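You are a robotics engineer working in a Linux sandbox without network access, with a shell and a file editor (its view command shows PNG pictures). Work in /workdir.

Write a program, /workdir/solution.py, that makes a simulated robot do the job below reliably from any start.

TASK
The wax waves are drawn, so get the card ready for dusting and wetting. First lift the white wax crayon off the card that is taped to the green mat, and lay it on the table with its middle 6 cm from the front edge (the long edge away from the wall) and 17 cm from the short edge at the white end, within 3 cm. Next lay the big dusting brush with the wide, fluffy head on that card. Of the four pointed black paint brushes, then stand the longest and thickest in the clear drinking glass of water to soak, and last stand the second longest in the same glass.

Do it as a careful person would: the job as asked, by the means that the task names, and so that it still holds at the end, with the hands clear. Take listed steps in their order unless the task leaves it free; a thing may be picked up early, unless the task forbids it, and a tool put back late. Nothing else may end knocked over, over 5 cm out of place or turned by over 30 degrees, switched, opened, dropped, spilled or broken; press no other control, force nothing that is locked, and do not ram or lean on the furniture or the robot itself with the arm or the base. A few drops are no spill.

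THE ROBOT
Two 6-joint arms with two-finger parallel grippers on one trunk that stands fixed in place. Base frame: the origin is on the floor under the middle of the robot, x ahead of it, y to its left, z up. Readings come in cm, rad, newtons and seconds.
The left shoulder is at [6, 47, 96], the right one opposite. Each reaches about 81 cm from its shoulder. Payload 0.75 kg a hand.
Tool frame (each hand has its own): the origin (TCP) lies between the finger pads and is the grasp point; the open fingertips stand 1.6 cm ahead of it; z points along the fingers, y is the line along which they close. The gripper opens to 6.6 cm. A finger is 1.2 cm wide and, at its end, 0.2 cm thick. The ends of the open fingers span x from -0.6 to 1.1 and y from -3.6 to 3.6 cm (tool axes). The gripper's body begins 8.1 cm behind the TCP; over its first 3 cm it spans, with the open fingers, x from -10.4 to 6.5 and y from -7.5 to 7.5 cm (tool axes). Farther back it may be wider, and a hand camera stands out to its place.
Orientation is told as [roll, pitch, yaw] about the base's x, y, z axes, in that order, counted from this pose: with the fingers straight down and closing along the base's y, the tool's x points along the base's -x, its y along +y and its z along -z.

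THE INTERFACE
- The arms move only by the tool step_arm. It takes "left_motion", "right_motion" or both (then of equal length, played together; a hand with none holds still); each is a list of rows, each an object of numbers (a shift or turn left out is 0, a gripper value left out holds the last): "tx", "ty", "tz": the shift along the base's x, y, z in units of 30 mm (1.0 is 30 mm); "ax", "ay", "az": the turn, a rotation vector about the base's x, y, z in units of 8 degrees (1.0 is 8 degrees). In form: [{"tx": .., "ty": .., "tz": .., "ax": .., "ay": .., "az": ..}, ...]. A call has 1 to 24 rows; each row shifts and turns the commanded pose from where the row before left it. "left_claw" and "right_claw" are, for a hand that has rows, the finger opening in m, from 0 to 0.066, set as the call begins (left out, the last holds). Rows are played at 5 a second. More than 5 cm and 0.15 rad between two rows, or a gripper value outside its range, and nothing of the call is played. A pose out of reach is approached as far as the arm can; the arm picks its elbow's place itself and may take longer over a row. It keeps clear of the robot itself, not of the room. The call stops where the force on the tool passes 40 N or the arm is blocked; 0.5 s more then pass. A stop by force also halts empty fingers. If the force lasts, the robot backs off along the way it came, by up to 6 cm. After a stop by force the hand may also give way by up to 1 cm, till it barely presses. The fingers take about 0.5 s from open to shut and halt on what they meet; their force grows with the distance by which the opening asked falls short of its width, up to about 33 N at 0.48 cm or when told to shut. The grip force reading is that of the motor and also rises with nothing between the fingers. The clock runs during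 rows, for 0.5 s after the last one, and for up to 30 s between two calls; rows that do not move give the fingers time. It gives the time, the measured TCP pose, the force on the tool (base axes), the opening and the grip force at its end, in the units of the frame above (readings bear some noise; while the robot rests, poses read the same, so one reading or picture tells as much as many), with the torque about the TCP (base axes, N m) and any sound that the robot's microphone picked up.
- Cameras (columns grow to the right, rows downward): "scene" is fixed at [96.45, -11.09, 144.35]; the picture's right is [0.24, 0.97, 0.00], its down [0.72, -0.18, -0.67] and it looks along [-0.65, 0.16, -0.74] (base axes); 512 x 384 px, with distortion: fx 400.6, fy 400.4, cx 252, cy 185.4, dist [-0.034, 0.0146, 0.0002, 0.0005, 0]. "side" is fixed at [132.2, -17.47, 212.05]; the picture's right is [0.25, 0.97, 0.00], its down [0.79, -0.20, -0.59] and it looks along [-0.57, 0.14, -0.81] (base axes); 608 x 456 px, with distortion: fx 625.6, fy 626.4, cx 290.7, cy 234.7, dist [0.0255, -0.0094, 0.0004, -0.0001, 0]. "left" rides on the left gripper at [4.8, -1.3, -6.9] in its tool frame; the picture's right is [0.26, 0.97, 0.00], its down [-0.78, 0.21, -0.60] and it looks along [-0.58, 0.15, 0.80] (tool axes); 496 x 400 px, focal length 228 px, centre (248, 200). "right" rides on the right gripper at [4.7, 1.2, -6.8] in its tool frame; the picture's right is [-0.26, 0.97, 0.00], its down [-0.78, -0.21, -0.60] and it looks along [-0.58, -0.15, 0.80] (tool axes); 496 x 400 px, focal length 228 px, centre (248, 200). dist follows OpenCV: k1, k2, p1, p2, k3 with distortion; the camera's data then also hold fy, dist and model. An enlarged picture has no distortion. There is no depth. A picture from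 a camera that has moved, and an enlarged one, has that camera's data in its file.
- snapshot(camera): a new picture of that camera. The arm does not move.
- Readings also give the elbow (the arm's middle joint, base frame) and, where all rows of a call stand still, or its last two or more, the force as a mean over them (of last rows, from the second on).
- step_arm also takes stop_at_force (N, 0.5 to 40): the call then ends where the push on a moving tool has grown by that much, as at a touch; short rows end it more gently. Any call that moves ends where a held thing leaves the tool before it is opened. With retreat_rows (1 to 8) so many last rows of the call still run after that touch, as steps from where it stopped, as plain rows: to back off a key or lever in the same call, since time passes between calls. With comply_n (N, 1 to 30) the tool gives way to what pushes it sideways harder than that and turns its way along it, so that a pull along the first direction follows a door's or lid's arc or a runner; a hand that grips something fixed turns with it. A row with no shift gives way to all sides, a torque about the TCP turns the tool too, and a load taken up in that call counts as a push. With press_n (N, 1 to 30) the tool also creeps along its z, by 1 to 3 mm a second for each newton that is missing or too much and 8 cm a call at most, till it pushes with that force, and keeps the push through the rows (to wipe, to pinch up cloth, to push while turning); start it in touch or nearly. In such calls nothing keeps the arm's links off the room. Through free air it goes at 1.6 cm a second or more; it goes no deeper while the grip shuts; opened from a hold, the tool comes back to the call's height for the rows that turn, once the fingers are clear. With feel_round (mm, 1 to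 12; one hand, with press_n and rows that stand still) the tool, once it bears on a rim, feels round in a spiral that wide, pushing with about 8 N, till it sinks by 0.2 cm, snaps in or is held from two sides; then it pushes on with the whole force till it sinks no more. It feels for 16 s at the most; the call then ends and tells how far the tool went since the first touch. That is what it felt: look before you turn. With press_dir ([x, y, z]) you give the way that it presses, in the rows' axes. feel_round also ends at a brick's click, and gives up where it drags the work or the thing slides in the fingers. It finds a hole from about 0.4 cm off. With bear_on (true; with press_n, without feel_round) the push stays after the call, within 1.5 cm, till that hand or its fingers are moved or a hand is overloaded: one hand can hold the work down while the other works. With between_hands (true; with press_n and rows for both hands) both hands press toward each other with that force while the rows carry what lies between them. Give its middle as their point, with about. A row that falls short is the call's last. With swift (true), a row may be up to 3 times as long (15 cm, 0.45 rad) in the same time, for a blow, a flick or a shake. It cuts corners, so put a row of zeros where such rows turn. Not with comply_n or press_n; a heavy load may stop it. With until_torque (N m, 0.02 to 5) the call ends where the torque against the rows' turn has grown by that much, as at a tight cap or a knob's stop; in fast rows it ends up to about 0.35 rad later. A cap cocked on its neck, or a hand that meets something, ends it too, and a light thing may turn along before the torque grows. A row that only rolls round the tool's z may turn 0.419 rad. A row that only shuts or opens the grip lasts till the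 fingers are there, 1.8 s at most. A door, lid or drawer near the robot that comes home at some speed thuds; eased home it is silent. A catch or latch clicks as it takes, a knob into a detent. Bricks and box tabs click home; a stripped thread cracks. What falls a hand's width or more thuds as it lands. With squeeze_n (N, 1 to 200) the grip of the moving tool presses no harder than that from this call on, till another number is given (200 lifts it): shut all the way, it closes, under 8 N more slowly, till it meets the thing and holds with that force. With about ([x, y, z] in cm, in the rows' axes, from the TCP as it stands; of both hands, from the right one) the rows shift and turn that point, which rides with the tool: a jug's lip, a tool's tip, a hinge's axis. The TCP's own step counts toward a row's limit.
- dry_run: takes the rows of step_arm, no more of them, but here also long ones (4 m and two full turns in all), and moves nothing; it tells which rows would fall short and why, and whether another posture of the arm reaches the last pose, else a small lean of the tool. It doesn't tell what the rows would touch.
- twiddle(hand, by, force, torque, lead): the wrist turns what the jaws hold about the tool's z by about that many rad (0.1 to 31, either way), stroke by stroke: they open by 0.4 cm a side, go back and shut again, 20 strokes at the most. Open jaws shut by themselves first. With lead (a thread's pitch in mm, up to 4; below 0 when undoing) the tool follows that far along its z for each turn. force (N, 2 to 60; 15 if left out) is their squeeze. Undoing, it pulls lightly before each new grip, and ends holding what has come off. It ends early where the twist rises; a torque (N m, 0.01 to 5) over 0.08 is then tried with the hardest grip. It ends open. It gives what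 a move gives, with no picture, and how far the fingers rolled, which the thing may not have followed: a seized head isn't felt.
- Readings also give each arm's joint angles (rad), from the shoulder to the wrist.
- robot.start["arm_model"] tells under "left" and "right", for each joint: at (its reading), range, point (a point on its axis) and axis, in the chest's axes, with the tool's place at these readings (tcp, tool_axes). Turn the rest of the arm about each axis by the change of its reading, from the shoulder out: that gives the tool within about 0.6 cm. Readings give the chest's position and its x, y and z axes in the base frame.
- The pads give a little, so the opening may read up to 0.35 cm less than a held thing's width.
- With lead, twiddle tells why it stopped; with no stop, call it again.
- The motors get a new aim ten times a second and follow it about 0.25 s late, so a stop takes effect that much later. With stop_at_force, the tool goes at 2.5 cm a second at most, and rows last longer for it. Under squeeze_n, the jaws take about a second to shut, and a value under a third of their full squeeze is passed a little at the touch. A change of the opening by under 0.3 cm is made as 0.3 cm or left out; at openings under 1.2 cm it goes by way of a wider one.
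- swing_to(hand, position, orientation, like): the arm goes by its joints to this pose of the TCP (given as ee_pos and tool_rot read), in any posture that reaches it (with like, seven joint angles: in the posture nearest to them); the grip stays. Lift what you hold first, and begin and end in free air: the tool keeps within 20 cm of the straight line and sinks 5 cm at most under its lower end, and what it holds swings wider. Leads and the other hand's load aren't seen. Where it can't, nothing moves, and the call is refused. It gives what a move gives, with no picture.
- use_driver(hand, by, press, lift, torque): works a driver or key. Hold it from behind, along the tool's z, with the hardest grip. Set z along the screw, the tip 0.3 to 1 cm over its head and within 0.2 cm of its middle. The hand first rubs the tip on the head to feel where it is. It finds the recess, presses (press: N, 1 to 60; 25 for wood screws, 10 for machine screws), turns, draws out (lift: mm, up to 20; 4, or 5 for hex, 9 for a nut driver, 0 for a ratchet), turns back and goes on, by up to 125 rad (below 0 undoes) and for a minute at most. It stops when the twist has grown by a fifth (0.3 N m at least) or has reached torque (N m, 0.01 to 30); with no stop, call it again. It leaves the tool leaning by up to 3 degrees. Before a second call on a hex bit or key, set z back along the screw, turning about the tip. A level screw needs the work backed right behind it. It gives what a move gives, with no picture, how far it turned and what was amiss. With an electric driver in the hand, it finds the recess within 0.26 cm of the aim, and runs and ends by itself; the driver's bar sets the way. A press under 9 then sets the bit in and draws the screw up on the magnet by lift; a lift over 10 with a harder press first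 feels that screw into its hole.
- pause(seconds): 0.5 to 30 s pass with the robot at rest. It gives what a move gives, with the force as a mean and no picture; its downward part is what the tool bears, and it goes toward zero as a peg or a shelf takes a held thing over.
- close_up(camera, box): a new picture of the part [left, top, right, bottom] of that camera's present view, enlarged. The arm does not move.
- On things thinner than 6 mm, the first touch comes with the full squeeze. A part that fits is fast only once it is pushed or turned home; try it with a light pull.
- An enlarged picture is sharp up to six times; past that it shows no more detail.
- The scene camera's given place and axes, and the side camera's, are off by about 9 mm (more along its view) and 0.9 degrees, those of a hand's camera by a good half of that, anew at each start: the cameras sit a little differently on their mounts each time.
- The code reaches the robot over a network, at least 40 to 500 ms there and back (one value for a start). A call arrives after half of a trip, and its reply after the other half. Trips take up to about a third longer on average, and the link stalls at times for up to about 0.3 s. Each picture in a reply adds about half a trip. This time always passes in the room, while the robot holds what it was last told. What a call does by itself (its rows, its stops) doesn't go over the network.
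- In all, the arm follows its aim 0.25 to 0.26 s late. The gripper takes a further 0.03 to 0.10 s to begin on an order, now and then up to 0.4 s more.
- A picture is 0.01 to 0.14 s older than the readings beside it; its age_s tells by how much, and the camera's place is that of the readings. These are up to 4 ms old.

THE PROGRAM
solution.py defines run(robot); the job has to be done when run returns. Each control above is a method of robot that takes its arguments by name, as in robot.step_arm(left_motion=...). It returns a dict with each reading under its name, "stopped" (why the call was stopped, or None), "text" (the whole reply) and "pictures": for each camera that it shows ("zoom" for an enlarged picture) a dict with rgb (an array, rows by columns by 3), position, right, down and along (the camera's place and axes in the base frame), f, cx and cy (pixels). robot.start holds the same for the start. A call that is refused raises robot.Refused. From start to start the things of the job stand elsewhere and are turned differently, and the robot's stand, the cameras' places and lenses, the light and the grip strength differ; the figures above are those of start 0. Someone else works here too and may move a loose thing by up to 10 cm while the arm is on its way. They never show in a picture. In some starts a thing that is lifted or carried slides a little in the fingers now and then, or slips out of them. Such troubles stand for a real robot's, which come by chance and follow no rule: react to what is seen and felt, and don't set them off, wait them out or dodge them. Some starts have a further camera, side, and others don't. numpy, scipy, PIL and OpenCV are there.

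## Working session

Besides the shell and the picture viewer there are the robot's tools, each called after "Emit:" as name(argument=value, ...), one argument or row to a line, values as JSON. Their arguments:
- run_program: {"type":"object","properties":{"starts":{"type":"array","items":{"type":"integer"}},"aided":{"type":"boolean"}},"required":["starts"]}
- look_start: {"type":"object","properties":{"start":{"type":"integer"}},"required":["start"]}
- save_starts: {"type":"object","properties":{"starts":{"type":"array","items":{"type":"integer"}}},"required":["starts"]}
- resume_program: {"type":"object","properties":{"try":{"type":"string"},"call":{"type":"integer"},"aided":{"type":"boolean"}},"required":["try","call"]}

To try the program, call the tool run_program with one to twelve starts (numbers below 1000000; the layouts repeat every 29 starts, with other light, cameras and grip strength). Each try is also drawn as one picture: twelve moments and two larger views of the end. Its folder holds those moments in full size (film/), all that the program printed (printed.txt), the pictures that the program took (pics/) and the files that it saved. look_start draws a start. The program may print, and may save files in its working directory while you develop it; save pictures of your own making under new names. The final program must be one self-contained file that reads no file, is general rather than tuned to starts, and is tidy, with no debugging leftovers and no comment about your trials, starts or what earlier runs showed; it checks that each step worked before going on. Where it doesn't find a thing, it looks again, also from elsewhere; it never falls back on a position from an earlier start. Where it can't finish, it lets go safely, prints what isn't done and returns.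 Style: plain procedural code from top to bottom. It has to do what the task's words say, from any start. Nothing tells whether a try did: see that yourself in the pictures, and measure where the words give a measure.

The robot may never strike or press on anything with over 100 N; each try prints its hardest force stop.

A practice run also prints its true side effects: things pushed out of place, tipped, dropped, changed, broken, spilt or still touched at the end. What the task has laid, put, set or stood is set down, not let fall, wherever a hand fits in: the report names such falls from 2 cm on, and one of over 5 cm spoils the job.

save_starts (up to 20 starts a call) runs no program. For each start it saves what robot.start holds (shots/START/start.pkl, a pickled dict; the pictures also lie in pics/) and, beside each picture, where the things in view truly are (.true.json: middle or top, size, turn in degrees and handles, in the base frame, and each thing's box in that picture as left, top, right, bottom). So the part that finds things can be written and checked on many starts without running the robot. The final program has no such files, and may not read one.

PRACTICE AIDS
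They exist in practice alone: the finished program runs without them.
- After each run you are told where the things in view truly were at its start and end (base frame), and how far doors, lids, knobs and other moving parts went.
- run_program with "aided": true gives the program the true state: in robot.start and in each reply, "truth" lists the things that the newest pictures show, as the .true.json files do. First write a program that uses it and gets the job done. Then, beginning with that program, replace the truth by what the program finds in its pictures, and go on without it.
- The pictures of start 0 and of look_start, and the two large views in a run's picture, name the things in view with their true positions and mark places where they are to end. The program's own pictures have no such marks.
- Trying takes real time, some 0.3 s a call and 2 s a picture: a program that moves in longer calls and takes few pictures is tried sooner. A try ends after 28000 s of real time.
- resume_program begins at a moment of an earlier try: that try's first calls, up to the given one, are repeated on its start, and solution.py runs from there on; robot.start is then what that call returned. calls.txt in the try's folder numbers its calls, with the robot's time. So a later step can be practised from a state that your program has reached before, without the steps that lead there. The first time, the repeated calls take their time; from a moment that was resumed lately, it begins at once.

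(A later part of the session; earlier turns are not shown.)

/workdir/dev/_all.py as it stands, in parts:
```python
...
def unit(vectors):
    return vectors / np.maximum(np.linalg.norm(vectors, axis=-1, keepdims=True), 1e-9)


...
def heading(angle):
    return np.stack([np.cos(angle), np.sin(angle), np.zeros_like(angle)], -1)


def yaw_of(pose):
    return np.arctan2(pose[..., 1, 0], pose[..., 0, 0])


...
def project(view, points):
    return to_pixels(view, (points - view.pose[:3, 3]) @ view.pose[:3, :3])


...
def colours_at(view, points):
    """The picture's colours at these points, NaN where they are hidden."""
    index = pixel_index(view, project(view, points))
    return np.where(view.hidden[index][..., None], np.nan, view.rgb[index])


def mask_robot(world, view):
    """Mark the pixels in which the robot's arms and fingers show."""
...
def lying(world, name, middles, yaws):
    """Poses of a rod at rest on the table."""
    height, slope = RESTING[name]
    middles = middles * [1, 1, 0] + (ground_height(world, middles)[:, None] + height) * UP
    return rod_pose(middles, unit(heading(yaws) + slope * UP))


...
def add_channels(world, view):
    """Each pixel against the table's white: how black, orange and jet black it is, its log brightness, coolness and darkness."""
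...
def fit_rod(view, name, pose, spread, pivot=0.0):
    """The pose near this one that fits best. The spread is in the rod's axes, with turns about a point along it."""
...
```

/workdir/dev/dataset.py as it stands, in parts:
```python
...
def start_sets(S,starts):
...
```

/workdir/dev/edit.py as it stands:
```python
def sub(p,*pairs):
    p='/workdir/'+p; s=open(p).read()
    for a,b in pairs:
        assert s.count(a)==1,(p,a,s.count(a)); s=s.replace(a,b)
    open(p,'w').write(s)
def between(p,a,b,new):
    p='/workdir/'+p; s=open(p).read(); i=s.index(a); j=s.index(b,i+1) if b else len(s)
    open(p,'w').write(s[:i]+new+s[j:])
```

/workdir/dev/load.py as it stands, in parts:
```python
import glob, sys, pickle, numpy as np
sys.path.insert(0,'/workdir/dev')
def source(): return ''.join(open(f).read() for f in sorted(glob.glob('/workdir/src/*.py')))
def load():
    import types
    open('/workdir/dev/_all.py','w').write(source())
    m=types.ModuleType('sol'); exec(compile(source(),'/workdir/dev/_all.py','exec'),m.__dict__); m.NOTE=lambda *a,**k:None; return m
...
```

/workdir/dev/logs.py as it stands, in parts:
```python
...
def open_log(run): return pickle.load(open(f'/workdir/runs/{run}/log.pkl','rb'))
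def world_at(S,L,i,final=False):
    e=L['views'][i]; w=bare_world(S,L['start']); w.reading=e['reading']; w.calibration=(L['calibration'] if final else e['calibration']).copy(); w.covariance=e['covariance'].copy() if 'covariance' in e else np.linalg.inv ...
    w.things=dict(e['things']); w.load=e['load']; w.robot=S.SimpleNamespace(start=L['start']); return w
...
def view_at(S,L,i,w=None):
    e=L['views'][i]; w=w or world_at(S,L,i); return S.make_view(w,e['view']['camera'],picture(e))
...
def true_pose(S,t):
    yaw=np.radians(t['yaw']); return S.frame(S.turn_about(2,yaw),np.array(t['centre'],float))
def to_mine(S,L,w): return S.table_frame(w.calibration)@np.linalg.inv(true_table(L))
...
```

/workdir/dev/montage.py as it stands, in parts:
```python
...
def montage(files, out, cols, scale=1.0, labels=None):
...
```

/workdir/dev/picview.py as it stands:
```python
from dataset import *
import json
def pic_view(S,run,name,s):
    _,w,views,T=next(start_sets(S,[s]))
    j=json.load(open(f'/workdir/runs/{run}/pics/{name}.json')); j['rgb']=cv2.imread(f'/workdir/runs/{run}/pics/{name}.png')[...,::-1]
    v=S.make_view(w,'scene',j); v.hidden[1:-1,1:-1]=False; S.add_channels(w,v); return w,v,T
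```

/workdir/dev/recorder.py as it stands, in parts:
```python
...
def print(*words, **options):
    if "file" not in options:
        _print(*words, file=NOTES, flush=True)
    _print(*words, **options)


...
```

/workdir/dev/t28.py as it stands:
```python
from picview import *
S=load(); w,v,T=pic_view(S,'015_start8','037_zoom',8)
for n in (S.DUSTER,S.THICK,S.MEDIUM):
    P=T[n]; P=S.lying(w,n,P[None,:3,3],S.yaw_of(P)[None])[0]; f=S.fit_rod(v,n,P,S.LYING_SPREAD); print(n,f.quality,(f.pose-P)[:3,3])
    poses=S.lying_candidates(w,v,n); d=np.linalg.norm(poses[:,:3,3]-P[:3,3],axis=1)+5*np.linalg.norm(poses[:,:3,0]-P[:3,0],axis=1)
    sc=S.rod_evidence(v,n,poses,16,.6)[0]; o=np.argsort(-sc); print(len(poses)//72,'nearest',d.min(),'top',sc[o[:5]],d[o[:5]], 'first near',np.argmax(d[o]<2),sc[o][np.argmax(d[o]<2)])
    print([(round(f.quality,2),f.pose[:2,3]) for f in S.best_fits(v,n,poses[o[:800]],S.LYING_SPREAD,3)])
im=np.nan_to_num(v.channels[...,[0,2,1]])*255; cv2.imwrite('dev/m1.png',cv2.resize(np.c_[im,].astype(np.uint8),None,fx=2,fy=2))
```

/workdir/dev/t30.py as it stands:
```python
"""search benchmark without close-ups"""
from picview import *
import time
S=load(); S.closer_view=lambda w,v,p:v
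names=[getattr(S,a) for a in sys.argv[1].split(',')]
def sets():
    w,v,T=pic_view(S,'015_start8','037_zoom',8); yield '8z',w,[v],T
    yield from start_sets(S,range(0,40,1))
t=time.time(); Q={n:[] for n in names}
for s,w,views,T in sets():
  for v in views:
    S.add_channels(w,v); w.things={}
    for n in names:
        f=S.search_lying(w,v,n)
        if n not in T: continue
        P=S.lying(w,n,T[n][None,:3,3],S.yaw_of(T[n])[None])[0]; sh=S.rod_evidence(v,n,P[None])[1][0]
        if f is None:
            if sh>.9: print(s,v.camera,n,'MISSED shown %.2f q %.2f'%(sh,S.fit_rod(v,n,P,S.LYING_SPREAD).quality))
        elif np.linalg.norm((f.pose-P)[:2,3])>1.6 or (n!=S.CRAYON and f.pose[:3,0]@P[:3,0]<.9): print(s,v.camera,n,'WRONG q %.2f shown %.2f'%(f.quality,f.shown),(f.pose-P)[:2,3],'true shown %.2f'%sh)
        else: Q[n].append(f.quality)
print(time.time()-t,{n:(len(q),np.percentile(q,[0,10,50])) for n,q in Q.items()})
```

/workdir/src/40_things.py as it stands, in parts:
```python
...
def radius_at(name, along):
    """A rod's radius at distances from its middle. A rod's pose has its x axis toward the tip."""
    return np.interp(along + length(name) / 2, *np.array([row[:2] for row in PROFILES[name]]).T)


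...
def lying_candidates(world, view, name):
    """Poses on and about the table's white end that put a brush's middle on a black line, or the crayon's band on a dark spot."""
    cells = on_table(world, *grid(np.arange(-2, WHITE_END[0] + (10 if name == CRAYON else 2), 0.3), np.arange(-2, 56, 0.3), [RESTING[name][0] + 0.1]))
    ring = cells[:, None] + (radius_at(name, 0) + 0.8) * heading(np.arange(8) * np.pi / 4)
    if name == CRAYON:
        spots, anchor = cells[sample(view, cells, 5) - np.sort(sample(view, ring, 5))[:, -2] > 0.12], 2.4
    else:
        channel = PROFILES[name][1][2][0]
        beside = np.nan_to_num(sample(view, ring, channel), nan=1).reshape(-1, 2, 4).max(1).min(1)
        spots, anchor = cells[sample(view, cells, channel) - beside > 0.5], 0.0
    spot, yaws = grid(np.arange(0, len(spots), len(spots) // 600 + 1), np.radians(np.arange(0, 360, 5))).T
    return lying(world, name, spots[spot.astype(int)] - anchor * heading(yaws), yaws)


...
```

```bash
cd /workdir; export OPENBLAS_NUM_THREADS=1; python - <<'E'
import sys; sys.path.insert(0,'/workdir/dev')
from edit import *
sub('src/40_things.py',("(radius_at(name, 0) + 0.8) * heading(np.arange(8) * np.pi / 4)","(radius_at(name, 0) + 0.8) * heading(np.arange(8) * np.pi / 4) @ view.pose[:3, :3].T"))
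E
python dev/t28.py | head -3; (python dev/t30.py DUSTER,CRAYON > dev/o1.txt &  python dev/t30.py THICK,MEDIUM > dev/o2.txt; wait); cat dev/o1.txt dev/o2.txt
```

```text
dusting brush 0.6630316419330867 [-0.07  0.36 -0.  ]
508 nearest 0.2242770911202376 top [0.72 0.68 0.68 0.67 0.66] [0.22 0.41 0.41 0.85 1.01] first near 0 0.7179969102144241
[(np.float64(0.67), array([33.94, -5.65])), (np.float64(0.14), array([30.09, -5.47])), (np.float64(0.26), array([47.94,  1.48]))]
1 left white crayon WRONG q 0.47 shown 1.00 [-18.34  17.18] true shown 0.00
18 left white crayon WRONG q 0.53 shown 1.00 [-16.1   21.19] true shown 0.00
27 left white crayon MISSED shown 1.00 q 0.31
30 left white crayon WRONG q 0.44 shown 1.00 [-18.63  17.56] true shown 0.00
32 left white crayon WRONG q 0.66 shown 1.00 [-23.46  20.66] true shown 0.00
38 left white crayon MISSED shown 1.00 q 0.02
149.0060110092163 {'dusting brush': (69, array([0.56, 0.66, 0.84])), 'white crayon': (80, array([0.56, 0.71, 0.88]))}
0 right longest paint brush WRONG q 0.83 shown 0.86 [-12.98  -9.82] true shown 0.00
1 left second longest paint brush WRONG q 0.44 shown 1.00 [15.83  7.09] true shown 0.44
3 left second longest paint brush WRONG q 0.73 shown 0.74 [-4.49 -4.99] true shown 0.76
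3 right longest paint brush WRONG q 0.93 shown 0.74 [-11.41  -7.94] true shown 0.00
4 right longest paint brush WRONG q 0.84 shown 0.63 [-14.16  -2.34] true shown 0.14
6 left longest paint brush WRONG q 0.85 shown 0.77 [-11.78  -1.79] true shown 0.69
6 right longest paint brush WRONG q 0.96 shown 0.66 [-10.51  -1.65] true shown 0.00
11 left longest paint brush WRONG q 0.95 shown 0.77 [-11.93  -3.24] true shown 0.34
12 right longest paint brush WRONG q 0.92 shown 0.86 [ -8.22 -20.65] true shown 0.37
12 right second longest paint brush WRONG q 0.66 shown 1.00 [-3.2  -4.08] true shown 0.88
19 scene second longest paint brush MISSED shown 1.00 q 0.61
19 right longest paint brush WRONG q 0.86 shown 0.80 [ -8.54 -12.22] true shown 0.23
20 left second longest paint brush WRONG q 0.99 shown 0.68 [13.21  7.62] true shown 0.71
20 right longest paint brush WRONG q 0.99 shown 0.63 [-20.22  -5.71] true shown 0.00
23 right longest paint brush WRONG q 1.00 shown 0.63 [ -6.12 -24.03] true shown 0.00
26 left longest paint brush WRONG q 0.44 shown 0.86 [29.49 -4.58] true shown 0.54
26 left second longest paint brush WRONG q 0.46 shown 0.88 [41.72 -3.07] true shown 0.68
27 left longest paint brush WRONG q 0.70 shown 0.69 [-19.38  -4.33] true shown 0.43
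27 right longest paint brush WRONG q 0.56 shown 1.00 [ 23.75 -25.41] true shown 0.00
27 right second longest paint brush WRONG q 0.62 shown 1.00 [ 37.16 -23.51] true shown 0.35
29 right longest paint brush WRONG q 0.89 shown 0.86 [-12.81  -9.75] true shown 0.11
30 left second longest paint brush WRONG q 0.45 shown 1.00 [15.83  7.07] true shown 0.53
31 right longest paint brush WRONG q 0.95 shown 0.86 [-16.5    1.74] true shown 0.26
31 right second longest paint brush WRONG q 0.74 shown 0.88 [-2.08 -6.17] true shown 0.88
32 right longest paint brush WRONG q 0.90 shown 0.77 [-11.53  -8.01] true shown 0.00
36 left longest paint brush WRONG q 0.93 shown 0.83 [-19.89   5.66] true shown 0.63
36 right second longest paint brush WRONG q 0.45 shown 1.00 [ 46.11 -31.44] true shown 0.00
37 scene second longest paint brush MISSED shown 1.00 q 0.46
38 scene second longest paint brush WRONG q 0.50 shown 1.00 [-6.34  0.23] true shown 1.00
156.5475890636444 {'longest paint brush': (62, array([0.67, 0.77, 0.89])), 'second longest paint brush': (78, array([0.55, 0.74, 0.89]))}
```

```bash
cd /workdir; cat > dev/t31.py <<'E'
from picview import *
S=load(); out=[]
for s,w,views,T in start_sets(S,[19,37,38]):
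    v=views[0]; S.add_channels(w,v); P=T[S.MEDIUM]; c=S.project(v,P[:3,3]); k=5
    A=np.array([[k,0,230-k*(c[0]-.5)],[0,k,200-k*(c[1]-.5)]])
    out.append(cv2.warpAffine(np.clip(v.rgb[...,::-1]*1.3,0,255).astype(np.uint8),A,(460,400)))
    out.append(cv2.warpAffine((np.nan_to_num(v.channels[...,[0,0,1]])*255).astype(np.uint8),A,(460,400)))
montage(out[::2]+out[1::2],'dev/m1.png',3,1,['19','37','38']*2)
E
OPENBLAS_NUM_THREADS=1 python dev/t31.py
```

```text
(no output)
```

View /workdir/dev/m1.png

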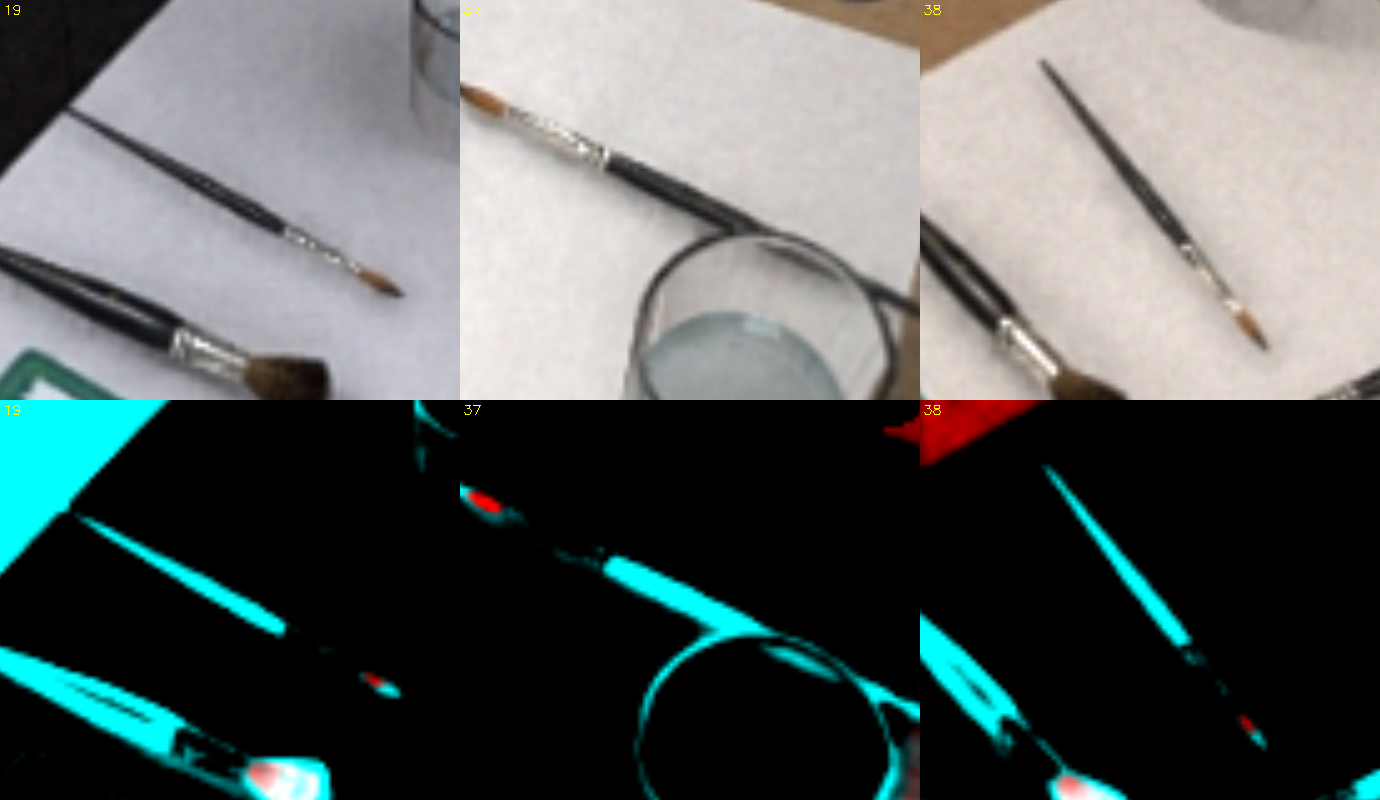

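```bash
cd /workdir; cat > dev/crayons.py <<'E'
"""cache of views that show the crayon"""
from picview import *
def crayon_views(S,runs,starts=range(0,40,3),step=1):
    for s,w,views,T in start_sets(S,starts):
        for v in views:
            if S.CRAYON in T: S.add_channels(w,v); yield '%d'%s,w,v,T
    for run in runs:
        L=open_log(run)
        for i,e in enumerate(L['views']):
            if i<11 or (i>30 and i%step) or (e['load'] and e['load'].name==S.CRAYON) or 'white wax crayon' not in e['truth']: continue
            w=world_at(S,L,i); v=view_at(S,L,i,w); v.pose=e['view']['pose']; S.mask_robot(w,v); M=to_mine(S,L,w); S.add_channels(w,v)
            yield run[:3]+run[9:]+'/%d'%i,w,v,{NAMES[n]:M@true_pose(S,t) for n,t in e['truth'].items() if n in NAMES}
E
cat > dev/t32.py <<'E'
from crayons import *
S=load(); out=[]; n=S.CRAYON
for lab,w,v,T in crayon_views(S,('012_start0','012_start1','012_start3','012_start4','011_start2','015_start7'),step=3):
    P=S.lying(w,n,T[n][None,:3,3],S.yaw_of(T[n])[None])[0]; f=S.fit_rod(v,n,P,[.5,.25,0,0,0,.03])
    if f.shown<.5: continue
    P=f.pose; ac=S.unit(np.cross(P[:3,0],P[:3,3]-v.pose[:3,3]))
    a,b=np.meshgrid(np.arange(-5.5,5.5,.04),np.arange(-1.4,1.4,.04)); pts=P[:3,3]+a[...,None]*P[:3,0]+b[...,None]*ac
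    res=v.focal/np.linalg.norm(P[:3,3]-v.pose[:3,3])
    out.append((f.quality,np.clip(np.nan_to_num(S.colours_at(v,pts))[...,::-1]*1.3,0,255).astype(np.uint8),'%s %s %.2f r%.0f'%(lab,v.camera[0],f.quality,res)))
out.sort(key=lambda o:o[0]); print(len(out),np.percentile([o[0] for o in out],[0,10,25,50,75]))
pick=out[:48:1]+out[-2:]
montage([o[1] for o in pick],'dev/m1.png',5,1,[o[2] for o in pick])
E
OPENBLAS_NUM_THREADS=1 python dev/t32.py
```

```text
142 [-0.14  0.3   0.6   0.72  0.89]
```

View /workdir/dev/m1.png

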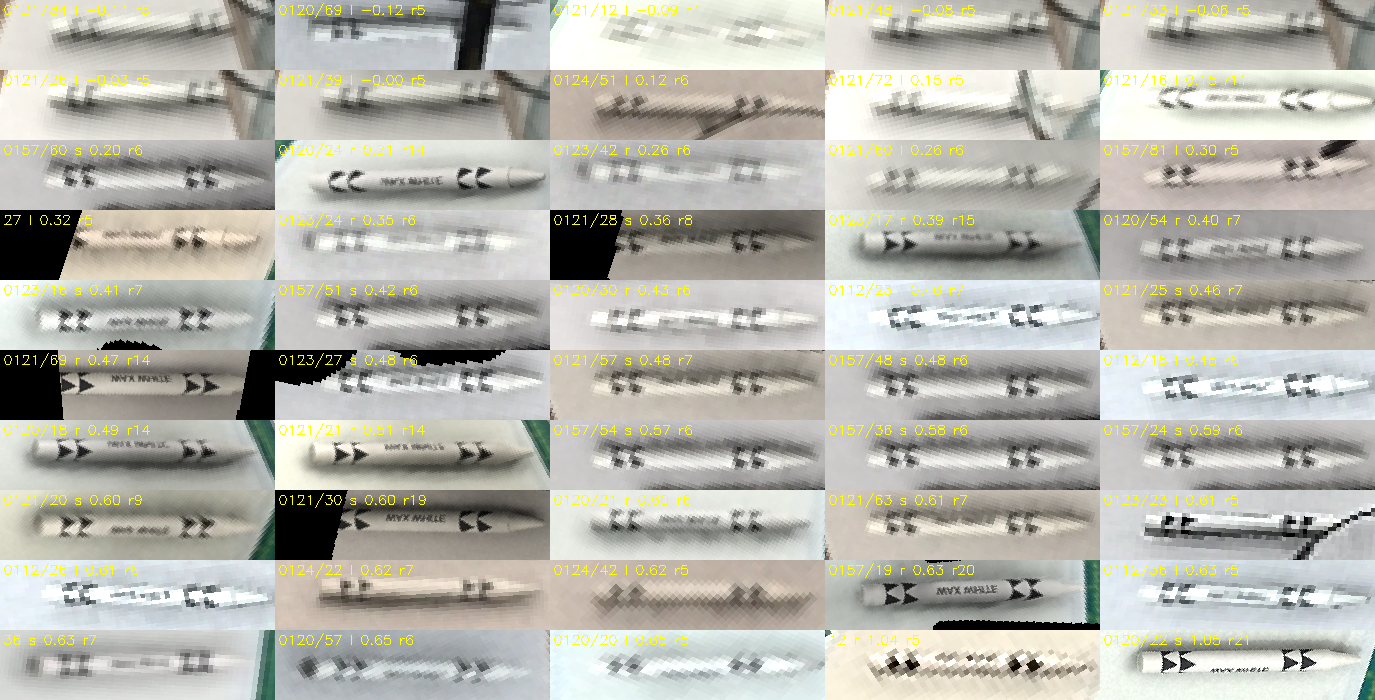

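```bash
cd /workdir; wc -l src/*.py dev/recorder.py; cat src/10_head.py src/20_arm.py
```

```text
  177 src/10_head.py
  147 src/20_arm.py
  275 src/30_cam.py
  309 src/40_things.py
  284 src/50_plan.py
  125 src/60_look.py
  168 src/70_job.py
   98 dev/recorder.py
 1583 total
"""Clear the card, lay the dusting brush on it and stand the two longest paint brushes in the glass.

The program first calibrates its cameras and arms on the edges of the mat and the table. It then
finds the things by matching their known shapes in the pictures, plans each grasp and delivery
with clearance checks, and looks again before every touch and after every step.
Lengths are in cm, angles in rad, and poses are 4 x 4 matrices in the base frame.
"""
from itertools import product
from types import SimpleNamespace

import cv2
import numpy as np
from scipy.linalg import block_diag
from scipy.ndimage import gaussian_filter1d, map_coordinates
from scipy.spatial.distance import cdist
from scipy.spatial.transform import Rotation

HANDS = ("left", "right")
CAMERAS = ("scene",) + HANDS
UP = np.array([0.0, 0.0, 1.0])

# The job.
CRAYON, DUSTER, GLASS = "white crayon", "dusting brush", "glass"
THICK, MEDIUM, THIN = "longest paint brush", "second longest paint brush", "third longest paint brush"
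THINGS = (GLASS, DUSTER, THICK, MEDIUM, CRAYON)
STEPS = {CRAYON: "lay the white crayon near the table's front edge", DUSTER: "lay the dusting brush on the card",
         THICK: "stand the longest paint brush in the glass", MEDIUM: "stand the second longest paint brush in the glass"}
ATTEMPTS = 14
CRAYON_GOAL = (17.0, 6.0)  # from the short edge, from the front edge
CRAYON_TOLERANCE = 3.0

# Sizes of the furniture and the things.
USUAL_TABLE_HEIGHT = 75.0
WHITE_END = (48.0, 70.0)  # along the front edge, toward the wall
MAT_SIZE, MAT_THICKNESS = (14.9, 19.8), 0.2
CARD_SIZE = (10.8, 14.0)
GLASS_HEIGHT, GLASS_FLOOR, GLASS_RIM, WATER_RADIUS, WATER_LEVEL = 9.1, 1.2, 3.88, 3.7, 4.0
STAND_FRONT, STAND_TOP = 17.0, 83.3
FREE_SIDEWAYS, FURNITURE_TOP = 51.0, 104.0  # beyond and below these the hands could meet other furniture

# How a stretch of a rod should look: the picture's channel (black, orange, jet black), and the weights of
# that channel on the rod, of the channel beside the rod, and of a constant.
BLACK, ORANGE, JET = (0, 2, -1, -1), (1, 2, -1, -1), (2, 2, -1, -1)
BARE, BEYOND, ANY = (0, -1, 1, 0), (0, -3, 3, 0), (0, 0, 0, 0)
# The crayon and the brushes are rods. From butt to tip: distance, radius, and the look from there on.
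PROFILES = {
    CRAYON: [(0, 0.4, ANY), (9.6, 0.4, ANY)],
    DUSTER: [(-1.2, 0.28, BARE), (0, 0.28, JET), (3, 0.6, JET), (7, 0.88, JET), (9, 0.97, JET), (12.2, 0.8, BARE),
             (15.8, 0.65, ORANGE), (18.9, 1.55, ORANGE), (19.4, 1.4, ANY), (19.8, 0.9, ANY)],
    THICK: [(-2, 0.2, BEYOND), (0, 0.2, BLACK), (5, 0.42, BLACK), (10.5, 0.57, BLACK), (14.55, 0.55, BARE),
            (19.15, 0.38, ORANGE), (20.5, 0.53, ORANGE), (21.7, 0.3, ANY), (22.5, 0.05, ANY)],
    MEDIUM: [(-2, 0.15, BEYOND), (0, 0.15, BLACK), (5, 0.3, BLACK), (10, 0.44, BLACK), (13.3, 0.37, BARE),
             (17.5, 0.27, ORANGE), (18.4, 0.33, ORANGE), (19.1, 0.22, ANY), (20, 0.05, ANY)],
    THIN: [(-2, 0.12, BEYOND), (0, 0.12, BLACK), (9, 0.3, BLACK), (12.3, 0.26, BARE), (16.2, 0.2, ORANGE),
           (17.4, 0.16, ANY), (18.2, 0.05, ANY)]}
CRAYON_PRINT = ([0.95, 1.25, 1.6, 1.9, 2.9, 3.2], [0.3, 0, 0, 1, 1, 0])  # distance from the label's middle, ink
RESTING = {CRAYON: (0.42, 0), DUSTER: (1.0, 0.05), THICK: (0.55, 0), MEDIUM: (0.42, 0.01), THIN: (0.3, 0)}  # height, slope

# The gripper, in tool axes.
OPEN = 6.6
FINGER_TIP = np.array([0.38, 0.0, 1.6])
FINGER_BALLS = np.array([  # x, y outward from the pad, z, radius
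    [0.0, 0.1, 1.48, 0.12], [0.76, 0.1, 1.48, 0.12], [-0.2, 0.4, 0.5, 0.33], [1.0, 0.4, 0.5, 0.33],
    [-0.5, 0.7, -0.7, 0.52], [1.0, 0.7, -0.7, 0.52], [-0.9, 1.15, -2.2, 0.85], [1.1, 1.15, -2.2, 0.85],
    [-1.3, 1.6, -4.0, 1.2], [1.6, 1.6, -4.0, 1.2], [-1.5, 1.7, -6.0, 1.25], [1.7, 1.7, -6.0, 1.25]])
RAIL_BALLS = np.array([[x, y, z, 1.0] for x in (-1.3, 1.3) for y in np.linspace(-6.8, 6.8, 9) for z in (-8.6, -10.2)])
BODY_BALLS = np.array([[0, 0, -11, 3.4], [0, 0, -15, 3.2], [0, 0, -20, 3.6], [-5.5, 0, -11, 2.0], [-8.8, 0, -11.4, 3.3],
                       [3.2, 0, -8.8, 1.5], [5.2, -1.3, -8.1, 1.4], [5.2, 1.3, -8.1, 1.4]])
FINGER_OUTLINE = np.array([[1.668, 1.833, -2.4], [0.855, 0.119, 1.6], [0.85, -0.036, 1.6], [-0.117, -0.045, 1.6], [-1.522, 0.333, -2.4]])

FRICTION = np.array([0.0025, 0.016, 0.006, 0.0025, 0.003, 0.003])  # how far each joint trails its command

# How the things are handled.
GRIP_PLACES = {CRAYON: [0, -1, 1], DUSTER: [-0.5, -2, 0.8, -3.5], THICK: [-2.5, -4, -1, -5.5, -7], MEDIUM: [-2, -3.5, -0.5, -5, -6.5]}
HOVER, PRESS, SQUEEZE = 6.5, 0.3, 22.0
GRIP_PLAY, RELEASE_PLAY = 1.5, 1.0  # how much wider than the thing the fingers are opened
LYING_SPREAD, STANDING_SPREAD = [1.0, 0.3, 0, 0, 0, 0.04], [0.3, 0.2, 0.2, 0, 0.02, 0.02]
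HELD_SPREAD = [0.8, 0.35, 0.35, 0, 0.08, 0.025]
DOUBTFUL_FIT, GOOD_FIT, SURE_FIT = 0.32, 0.42, 0.55

# Where the calibration keeps its numbers: the table's pose and the mat's place and turn on it,
# then for each camera the error of its mount, and for each arm its joint offsets and sag.
SITE, MAT = np.arange(7), np.arange(4, 7)
ERRORS = {"scene": np.arange(7, 13), "left": np.arange(13, 29), "right": np.arange(29, 45)}
ARM_SPREAD = [0.35, 0.35, 0.7] + [0.007] * 3 + [0.01, 0.03, 0.03, 0.025, 0.04, 0.035] + [0.012, 0.02, 0.03, 0.015]
CALIBRATION_SPREAD = np.array([3, 3, 2, 0.06, 1, 1, 0.03] + [0.9] * 3 + [0.015] * 3 + ARM_SPREAD * 2)


class Trouble(Exception):
    """A step can't go on as planned."""


# ---------------------------------------------------------------- geometry

def unit(vectors):
    return vectors / np.maximum(np.linalg.norm(vectors, axis=-1, keepdims=True), 1e-9)


def dot(a, b):
    return (a * b).sum(-1)


def heading(angle):
    return np.stack([np.cos(angle), np.sin(angle), np.zeros_like(angle)], -1)


def yaw_of(pose):
    return np.arctan2(pose[..., 1, 0], pose[..., 0, 0])


def turn(vectors):
    vectors = np.asarray(vectors, float)
    return Rotation.from_rotvec(vectors.reshape(-1, 3)).as_matrix().reshape(vectors.shape + (3,))


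def turn_about(axis, angle):
    return turn(np.multiply.outer(angle, np.eye(3)[axis]))


def turn_between(start, end):
    return Rotation.from_matrix(end[..., :3, :3] @ np.swapaxes(start[..., :3, :3], -1, -2)).as_rotvec()


def frame(axes, origin):
    pose = np.zeros(np.broadcast_shapes(np.shape(axes)[:-2], np.shape(origin)[:-1]) + (4, 4))
    pose[..., :3, :3], pose[..., :3, 3], pose[..., 3, 3] = axes, origin, 1
    return pose


def nudge(change):
    return frame(turn(change[..., 3:]), change[..., :3])


def shifted(pose, shift):
    return frame(pose[..., :3, :3], pose[..., :3, 3] + shift)


def carry(pose, points):
    """Points given in the pose's own axes, in the base frame."""
    return np.asarray(points) @ np.swapaxes(pose[..., :3, :3], -1, -2) + pose[..., None, :3, 3]


def seen_from(pose, points):
    """Points given in the base frame, in the pose's own axes."""
    return (points - pose[..., None, :3, 3]) @ pose[..., :3, :3]


def grid(*axes):
    """All combinations of the given values, one column for each axis."""
    return np.stack([values.ravel() for values in np.meshgrid(*axes, indexing="ij")], -1).astype(float)


def blocked_share(eyes, points, balls, margin=0.7, depth=0.0):
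    """The share of the points that are in line with a ball (x, y, z, radius) before them or up to this depth behind."""
    rays = points - eyes[..., None, :]
    offsets = balls[..., :3] - eyes[..., None, :]
    along = offsets @ np.swapaxes(unit(rays), -1, -2)
    near = dot(offsets, offsets)[..., None] - along ** 2 < (balls[..., 3:] + margin) ** 2
    return (near & (along > 0) & (along < np.linalg.norm(rays, axis=-1)[..., None, :] + depth)).any(-2).mean(-1)


def slopes(function, values, step=1e-4):
    """A vector function's Jacobian."""
    value = function(values)
    return np.stack([(function(values + step * change) - value) / step for change in np.eye(len(values))], -1)


def climb(score, spread, count=300):
    """The values near zero that score best, by a random search that narrows from the given spread."""
    random = np.random.default_rng(0)
    trials = np.zeros((1, len(spread)))
    for scale in (1, 0.5, 0.3, 0.15, 0.08, 0.04):
        trials = np.concatenate([trials, trials[random.integers(len(trials), size=count)] + scale * random.normal(size=(count, len(spread)))])
        trials = trials[np.argsort(-score(trials * spread))[:count // 40]]
    return trials[0] * spread


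# ---------------------------------------------------------------- the arms

def describe_arm(start, hand):
    """Link lengths, joint ranges and camera mount. The left arm's angles are mirrored to match the right's."""
    model = start["arm_model"][hand]
    joints = [0, 1, 3, 4, 5, 6]
    points = np.array(model["point"])[joints] + start["chest position"]
    shoulder, elbow, wrist = points[1], points[2], points[4]
    signs = np.array([-1, 1, 1, -1, 1, -1] if hand == "left" else [1] * 6)
    ranges = np.sort(np.array(model["range"])[joints] * signs[:, None])
    crank = np.arccos(unit(elbow - shoulder)[2]) - model["at"][1]
    ranges[2, 0] = crank
    return SimpleNamespace(
        joints=joints, signs=signs, ranges=ranges, shoulder=shoulder, crank=crank,
        upper=np.linalg.norm(elbow - shoulder), fore=np.linalg.norm(wrist - elbow),
        hand=np.linalg.norm(np.add(model["tcp"], start["chest position"]) - wrist),
        mount=np.linalg.inv(read_pose(start, hand)) @ given_pose(start["pictures"][hand]))


def read_pose(reading, hand):
    axes = Rotation.from_euler("xyz", reading[hand + "_tool_rot"]).as_matrix() @ np.diag([-1.0, 1.0, -1.0])
    return frame(axes, reading[hand + "_ee_pos"])


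def read_angles(world, hand):
    arm = world.arms[hand]
    return np.array(world.reading[hand + "_joint angles"])[arm.joints] * arm.signs


def arm_chain(arm, angles):
    """The elbow, the wrist and the tool's pose at these joint angles."""
    swing = turn_about(2, angles[..., 0])
    elbow = arm.shoulder + arm.upper * (swing @ turn_about(1, angles[..., 1] + arm.crank))[..., 2]
    forearm = swing @ turn_about(1, angles[..., 1] + angles[..., 2])
    wrist = elbow + arm.fore * forearm[..., 2]
    axes = forearm @ turn_about(2, angles[..., 3]) @ turn_about(1, angles[..., 4]) @ turn_about(2, angles[..., 5])
    return elbow, wrist, frame(axes, wrist + arm.hand * axes[..., 2])


def arm_angles(arm, pose):
    """Joint angles, elbow up, for a tool pose. Out of reach, the arm comes out stretched."""
    reach = pose[..., :3, 3] - arm.hand * pose[..., :3, 2] - arm.shoulder
    distance = np.linalg.norm(reach, axis=-1)
    bend = np.arccos(np.clip((distance ** 2 - arm.upper ** 2 - arm.fore ** 2) / (2 * arm.upper * arm.fore), -1, 1))
    lift = np.arccos(reach[..., 2] / distance) - np.arctan2(arm.fore * np.sin(bend), arm.upper + arm.fore * np.cos(bend))
    swing = np.arctan2(reach[..., 1], reach[..., 0])
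    rest = np.swapaxes(turn_about(2, swing) @ turn_about(1, lift + bend), -1, -2) @ pose[..., :3, :3]
    return np.stack([swing, lift - arm.crank, bend + arm.crank, np.arctan2(rest[..., 1, 2], rest[..., 0, 2]),
                     np.arccos(np.clip(rest[..., 2, 2], -1, 1)), np.arctan2(rest[..., 2, 1], -rest[..., 2, 0])], -1)


def joint_room(arm, angles):
    """How far the joints stay from their stops, from a stretched elbow and from a straight wrist."""
    room = np.minimum(angles - arm.ranges[:, 0], arm.ranges[:, 1] - angles).min(-1)
    return np.minimum(room, angles[..., 4] - 0.1)


def joint_errors(arm, errors, angles):
    """True minus read joint angles: fixed offsets and sag that grows with the hand's lever."""
    elbow, wrist, pose = arm_chain(arm, angles)
    weight = pose[..., :3, 3] - 11 * pose[..., :3, 2]
    outward, forearm = heading(angles[..., 0]), unit(wrist - elbow)
    moment = np.cross(UP, weight - wrist)
    levers = np.stack([dot(weight - arm.shoulder, outward), dot(weight - elbow, outward), dot(moment, forearm),
                       dot(moment, unit(np.cross(forearm, pose[..., :3, 2])))], -1)
    sag = np.zeros_like(angles)
    sag[..., 1:5] = errors[12:] * levers / 50
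    return errors[6:12] + sag


def arm_correction(arm, errors, angles):
    """The motion that takes poses as they are read to where they truly are."""
    true = arm_chain(arm, angles + joint_errors(arm, errors, angles))[2]
    return true @ np.linalg.inv(arm_chain(arm, angles)[2])


def errors_of(world, name):
    return world.calibration[ERRORS[name]]


def tool_pose(world, hand):
    correction = arm_correction(world.arms[hand], errors_of(world, hand), read_angles(world, hand))
    return correction @ read_pose(world.reading, hand)


def opening(world, hand):
    return world.reading[hand + "_gripper_width"]


def finger_balls(width, side):
    return (FINGER_BALLS + [0, width / 2, 0, 0]) * [1, side, 1, 1]


def arm_parts(arm, pose, width):
    """The gripper and the arm as groups of balls (x, y, z, radius), the finger tips first."""
    elbow, wrist, _ = arm_chain(arm, arm_angles(arm, pose))
    parts = [(carry(pose, balls[:, :3]), balls[:, 3])
             for balls in (finger_balls(width, 1), finger_balls(width, -1), RAIL_BALLS, BODY_BALLS[:3], BODY_BALLS[3:5], BODY_BALLS[5:])]
    for start, end in ((wrist, elbow), (elbow, arm.shoulder)):
        parts.append((start[..., None, :] + np.linspace(0, 0.8, 6)[:, None] * (end - start)[..., None, :], np.full(6, 4.0)))
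    return [np.concatenate([centres, np.broadcast_to(radii[:, None], centres.shape[:-1] + (1,))], -1) for centres, radii in parts]


# ---------------------------------------------------------------- moving

def straight_path(arm, start, end, count):
    """Joint angles along a straight line of the tool."""
    share = np.linspace(0, 1, count)[:, None]
    axes = turn(share * turn_between(start, end)) @ start[:3, :3]
    return arm_angles(arm, frame(axes, start[:3, 3] + share * (end - start)[:3, 3]))


def follow(world, hand, path, pace):
    """Play a path of true joint angles, at about `pace` cm a row, with each joint's command ahead by its friction."""
    arm, leads = world.arms[hand], [world.leads[hand]]
    for step in np.diff(path, axis=0):
        leads.append(np.clip(leads[-1] + 8 * step, -FRICTION, FRICTION))
    world.leads[hand], world.aims[hand] = leads[-1], arm_chain(arm, path[-1])[2]
    path = path - joint_errors(arm, errors_of(world, hand), path) + leads
    poses = arm_chain(arm, path)[2]
    steps = np.maximum.reduce([np.linalg.norm(np.diff(poses[:, :3, 3], axis=0), axis=1) / pace,
                               np.linalg.norm(turn_between(poses[:-1], poses[1:]), axis=1) / 0.11,
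                               np.abs(np.diff(path, axis=0)).max(1) / 0.15])
    progress = np.r_[0, np.cumsum(steps + 1e-6)]
    marks = np.cumsum(np.r_[0, 0.5, np.ones(int(progress[-1])), 0.5])
    poses = arm_chain(arm, np.stack([np.interp(marks / marks[-1] * progress[-1], progress, angles) for angles in path.T], -1))[2]
    moves = np.c_[np.diff(poses[:, :3, 3], axis=0) / 3, turn_between(poses[:-1], poses[1:]) / np.radians(8)]
    rows = [dict(zip(("tx", "ty", "tz", "ax", "ay", "az"), map(float, move))) for move in moves] + [{}]
    for first in range(0, len(rows), 24):
        world.reading = world.robot.step_arm(**{hand + "_motion": rows[first:first + 24]})
        if world.reading["stopped"]:
            raise Trouble("the %s hand was stopped (%s)" % (hand, world.reading["stopped"]))


def slide(world, hand, targets, pressing=False):
    """Move straight from pose to pose. Each leg starts from the measured pose, and so makes up for what the one
    before fell short; but a hand that presses on something starts from the pose that it was aiming at."""
    for leg, target in enumerate(targets):
        start = world.aims[hand] if pressing and leg == 0 else tool_pose(world, hand)
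        follow(world, hand, straight_path(world.arms[hand], start, target, 30), 1.2)
        NOTE(world, "leg", hand, "off", (tool_pose(world, hand) - target)[:3, 3], "turn", np.degrees(turn_between(target, tool_pose(world, hand))), quiet=np.abs((tool_pose(world, hand) - target)[:3, 3]).max() < 1.0)


def set_opening(world, hand, width, rows=3, **options):
    world.reading = world.robot.step_arm(**{hand + "_motion": [{}] * rows, hand + "_claw": width / 100}, **options)
```

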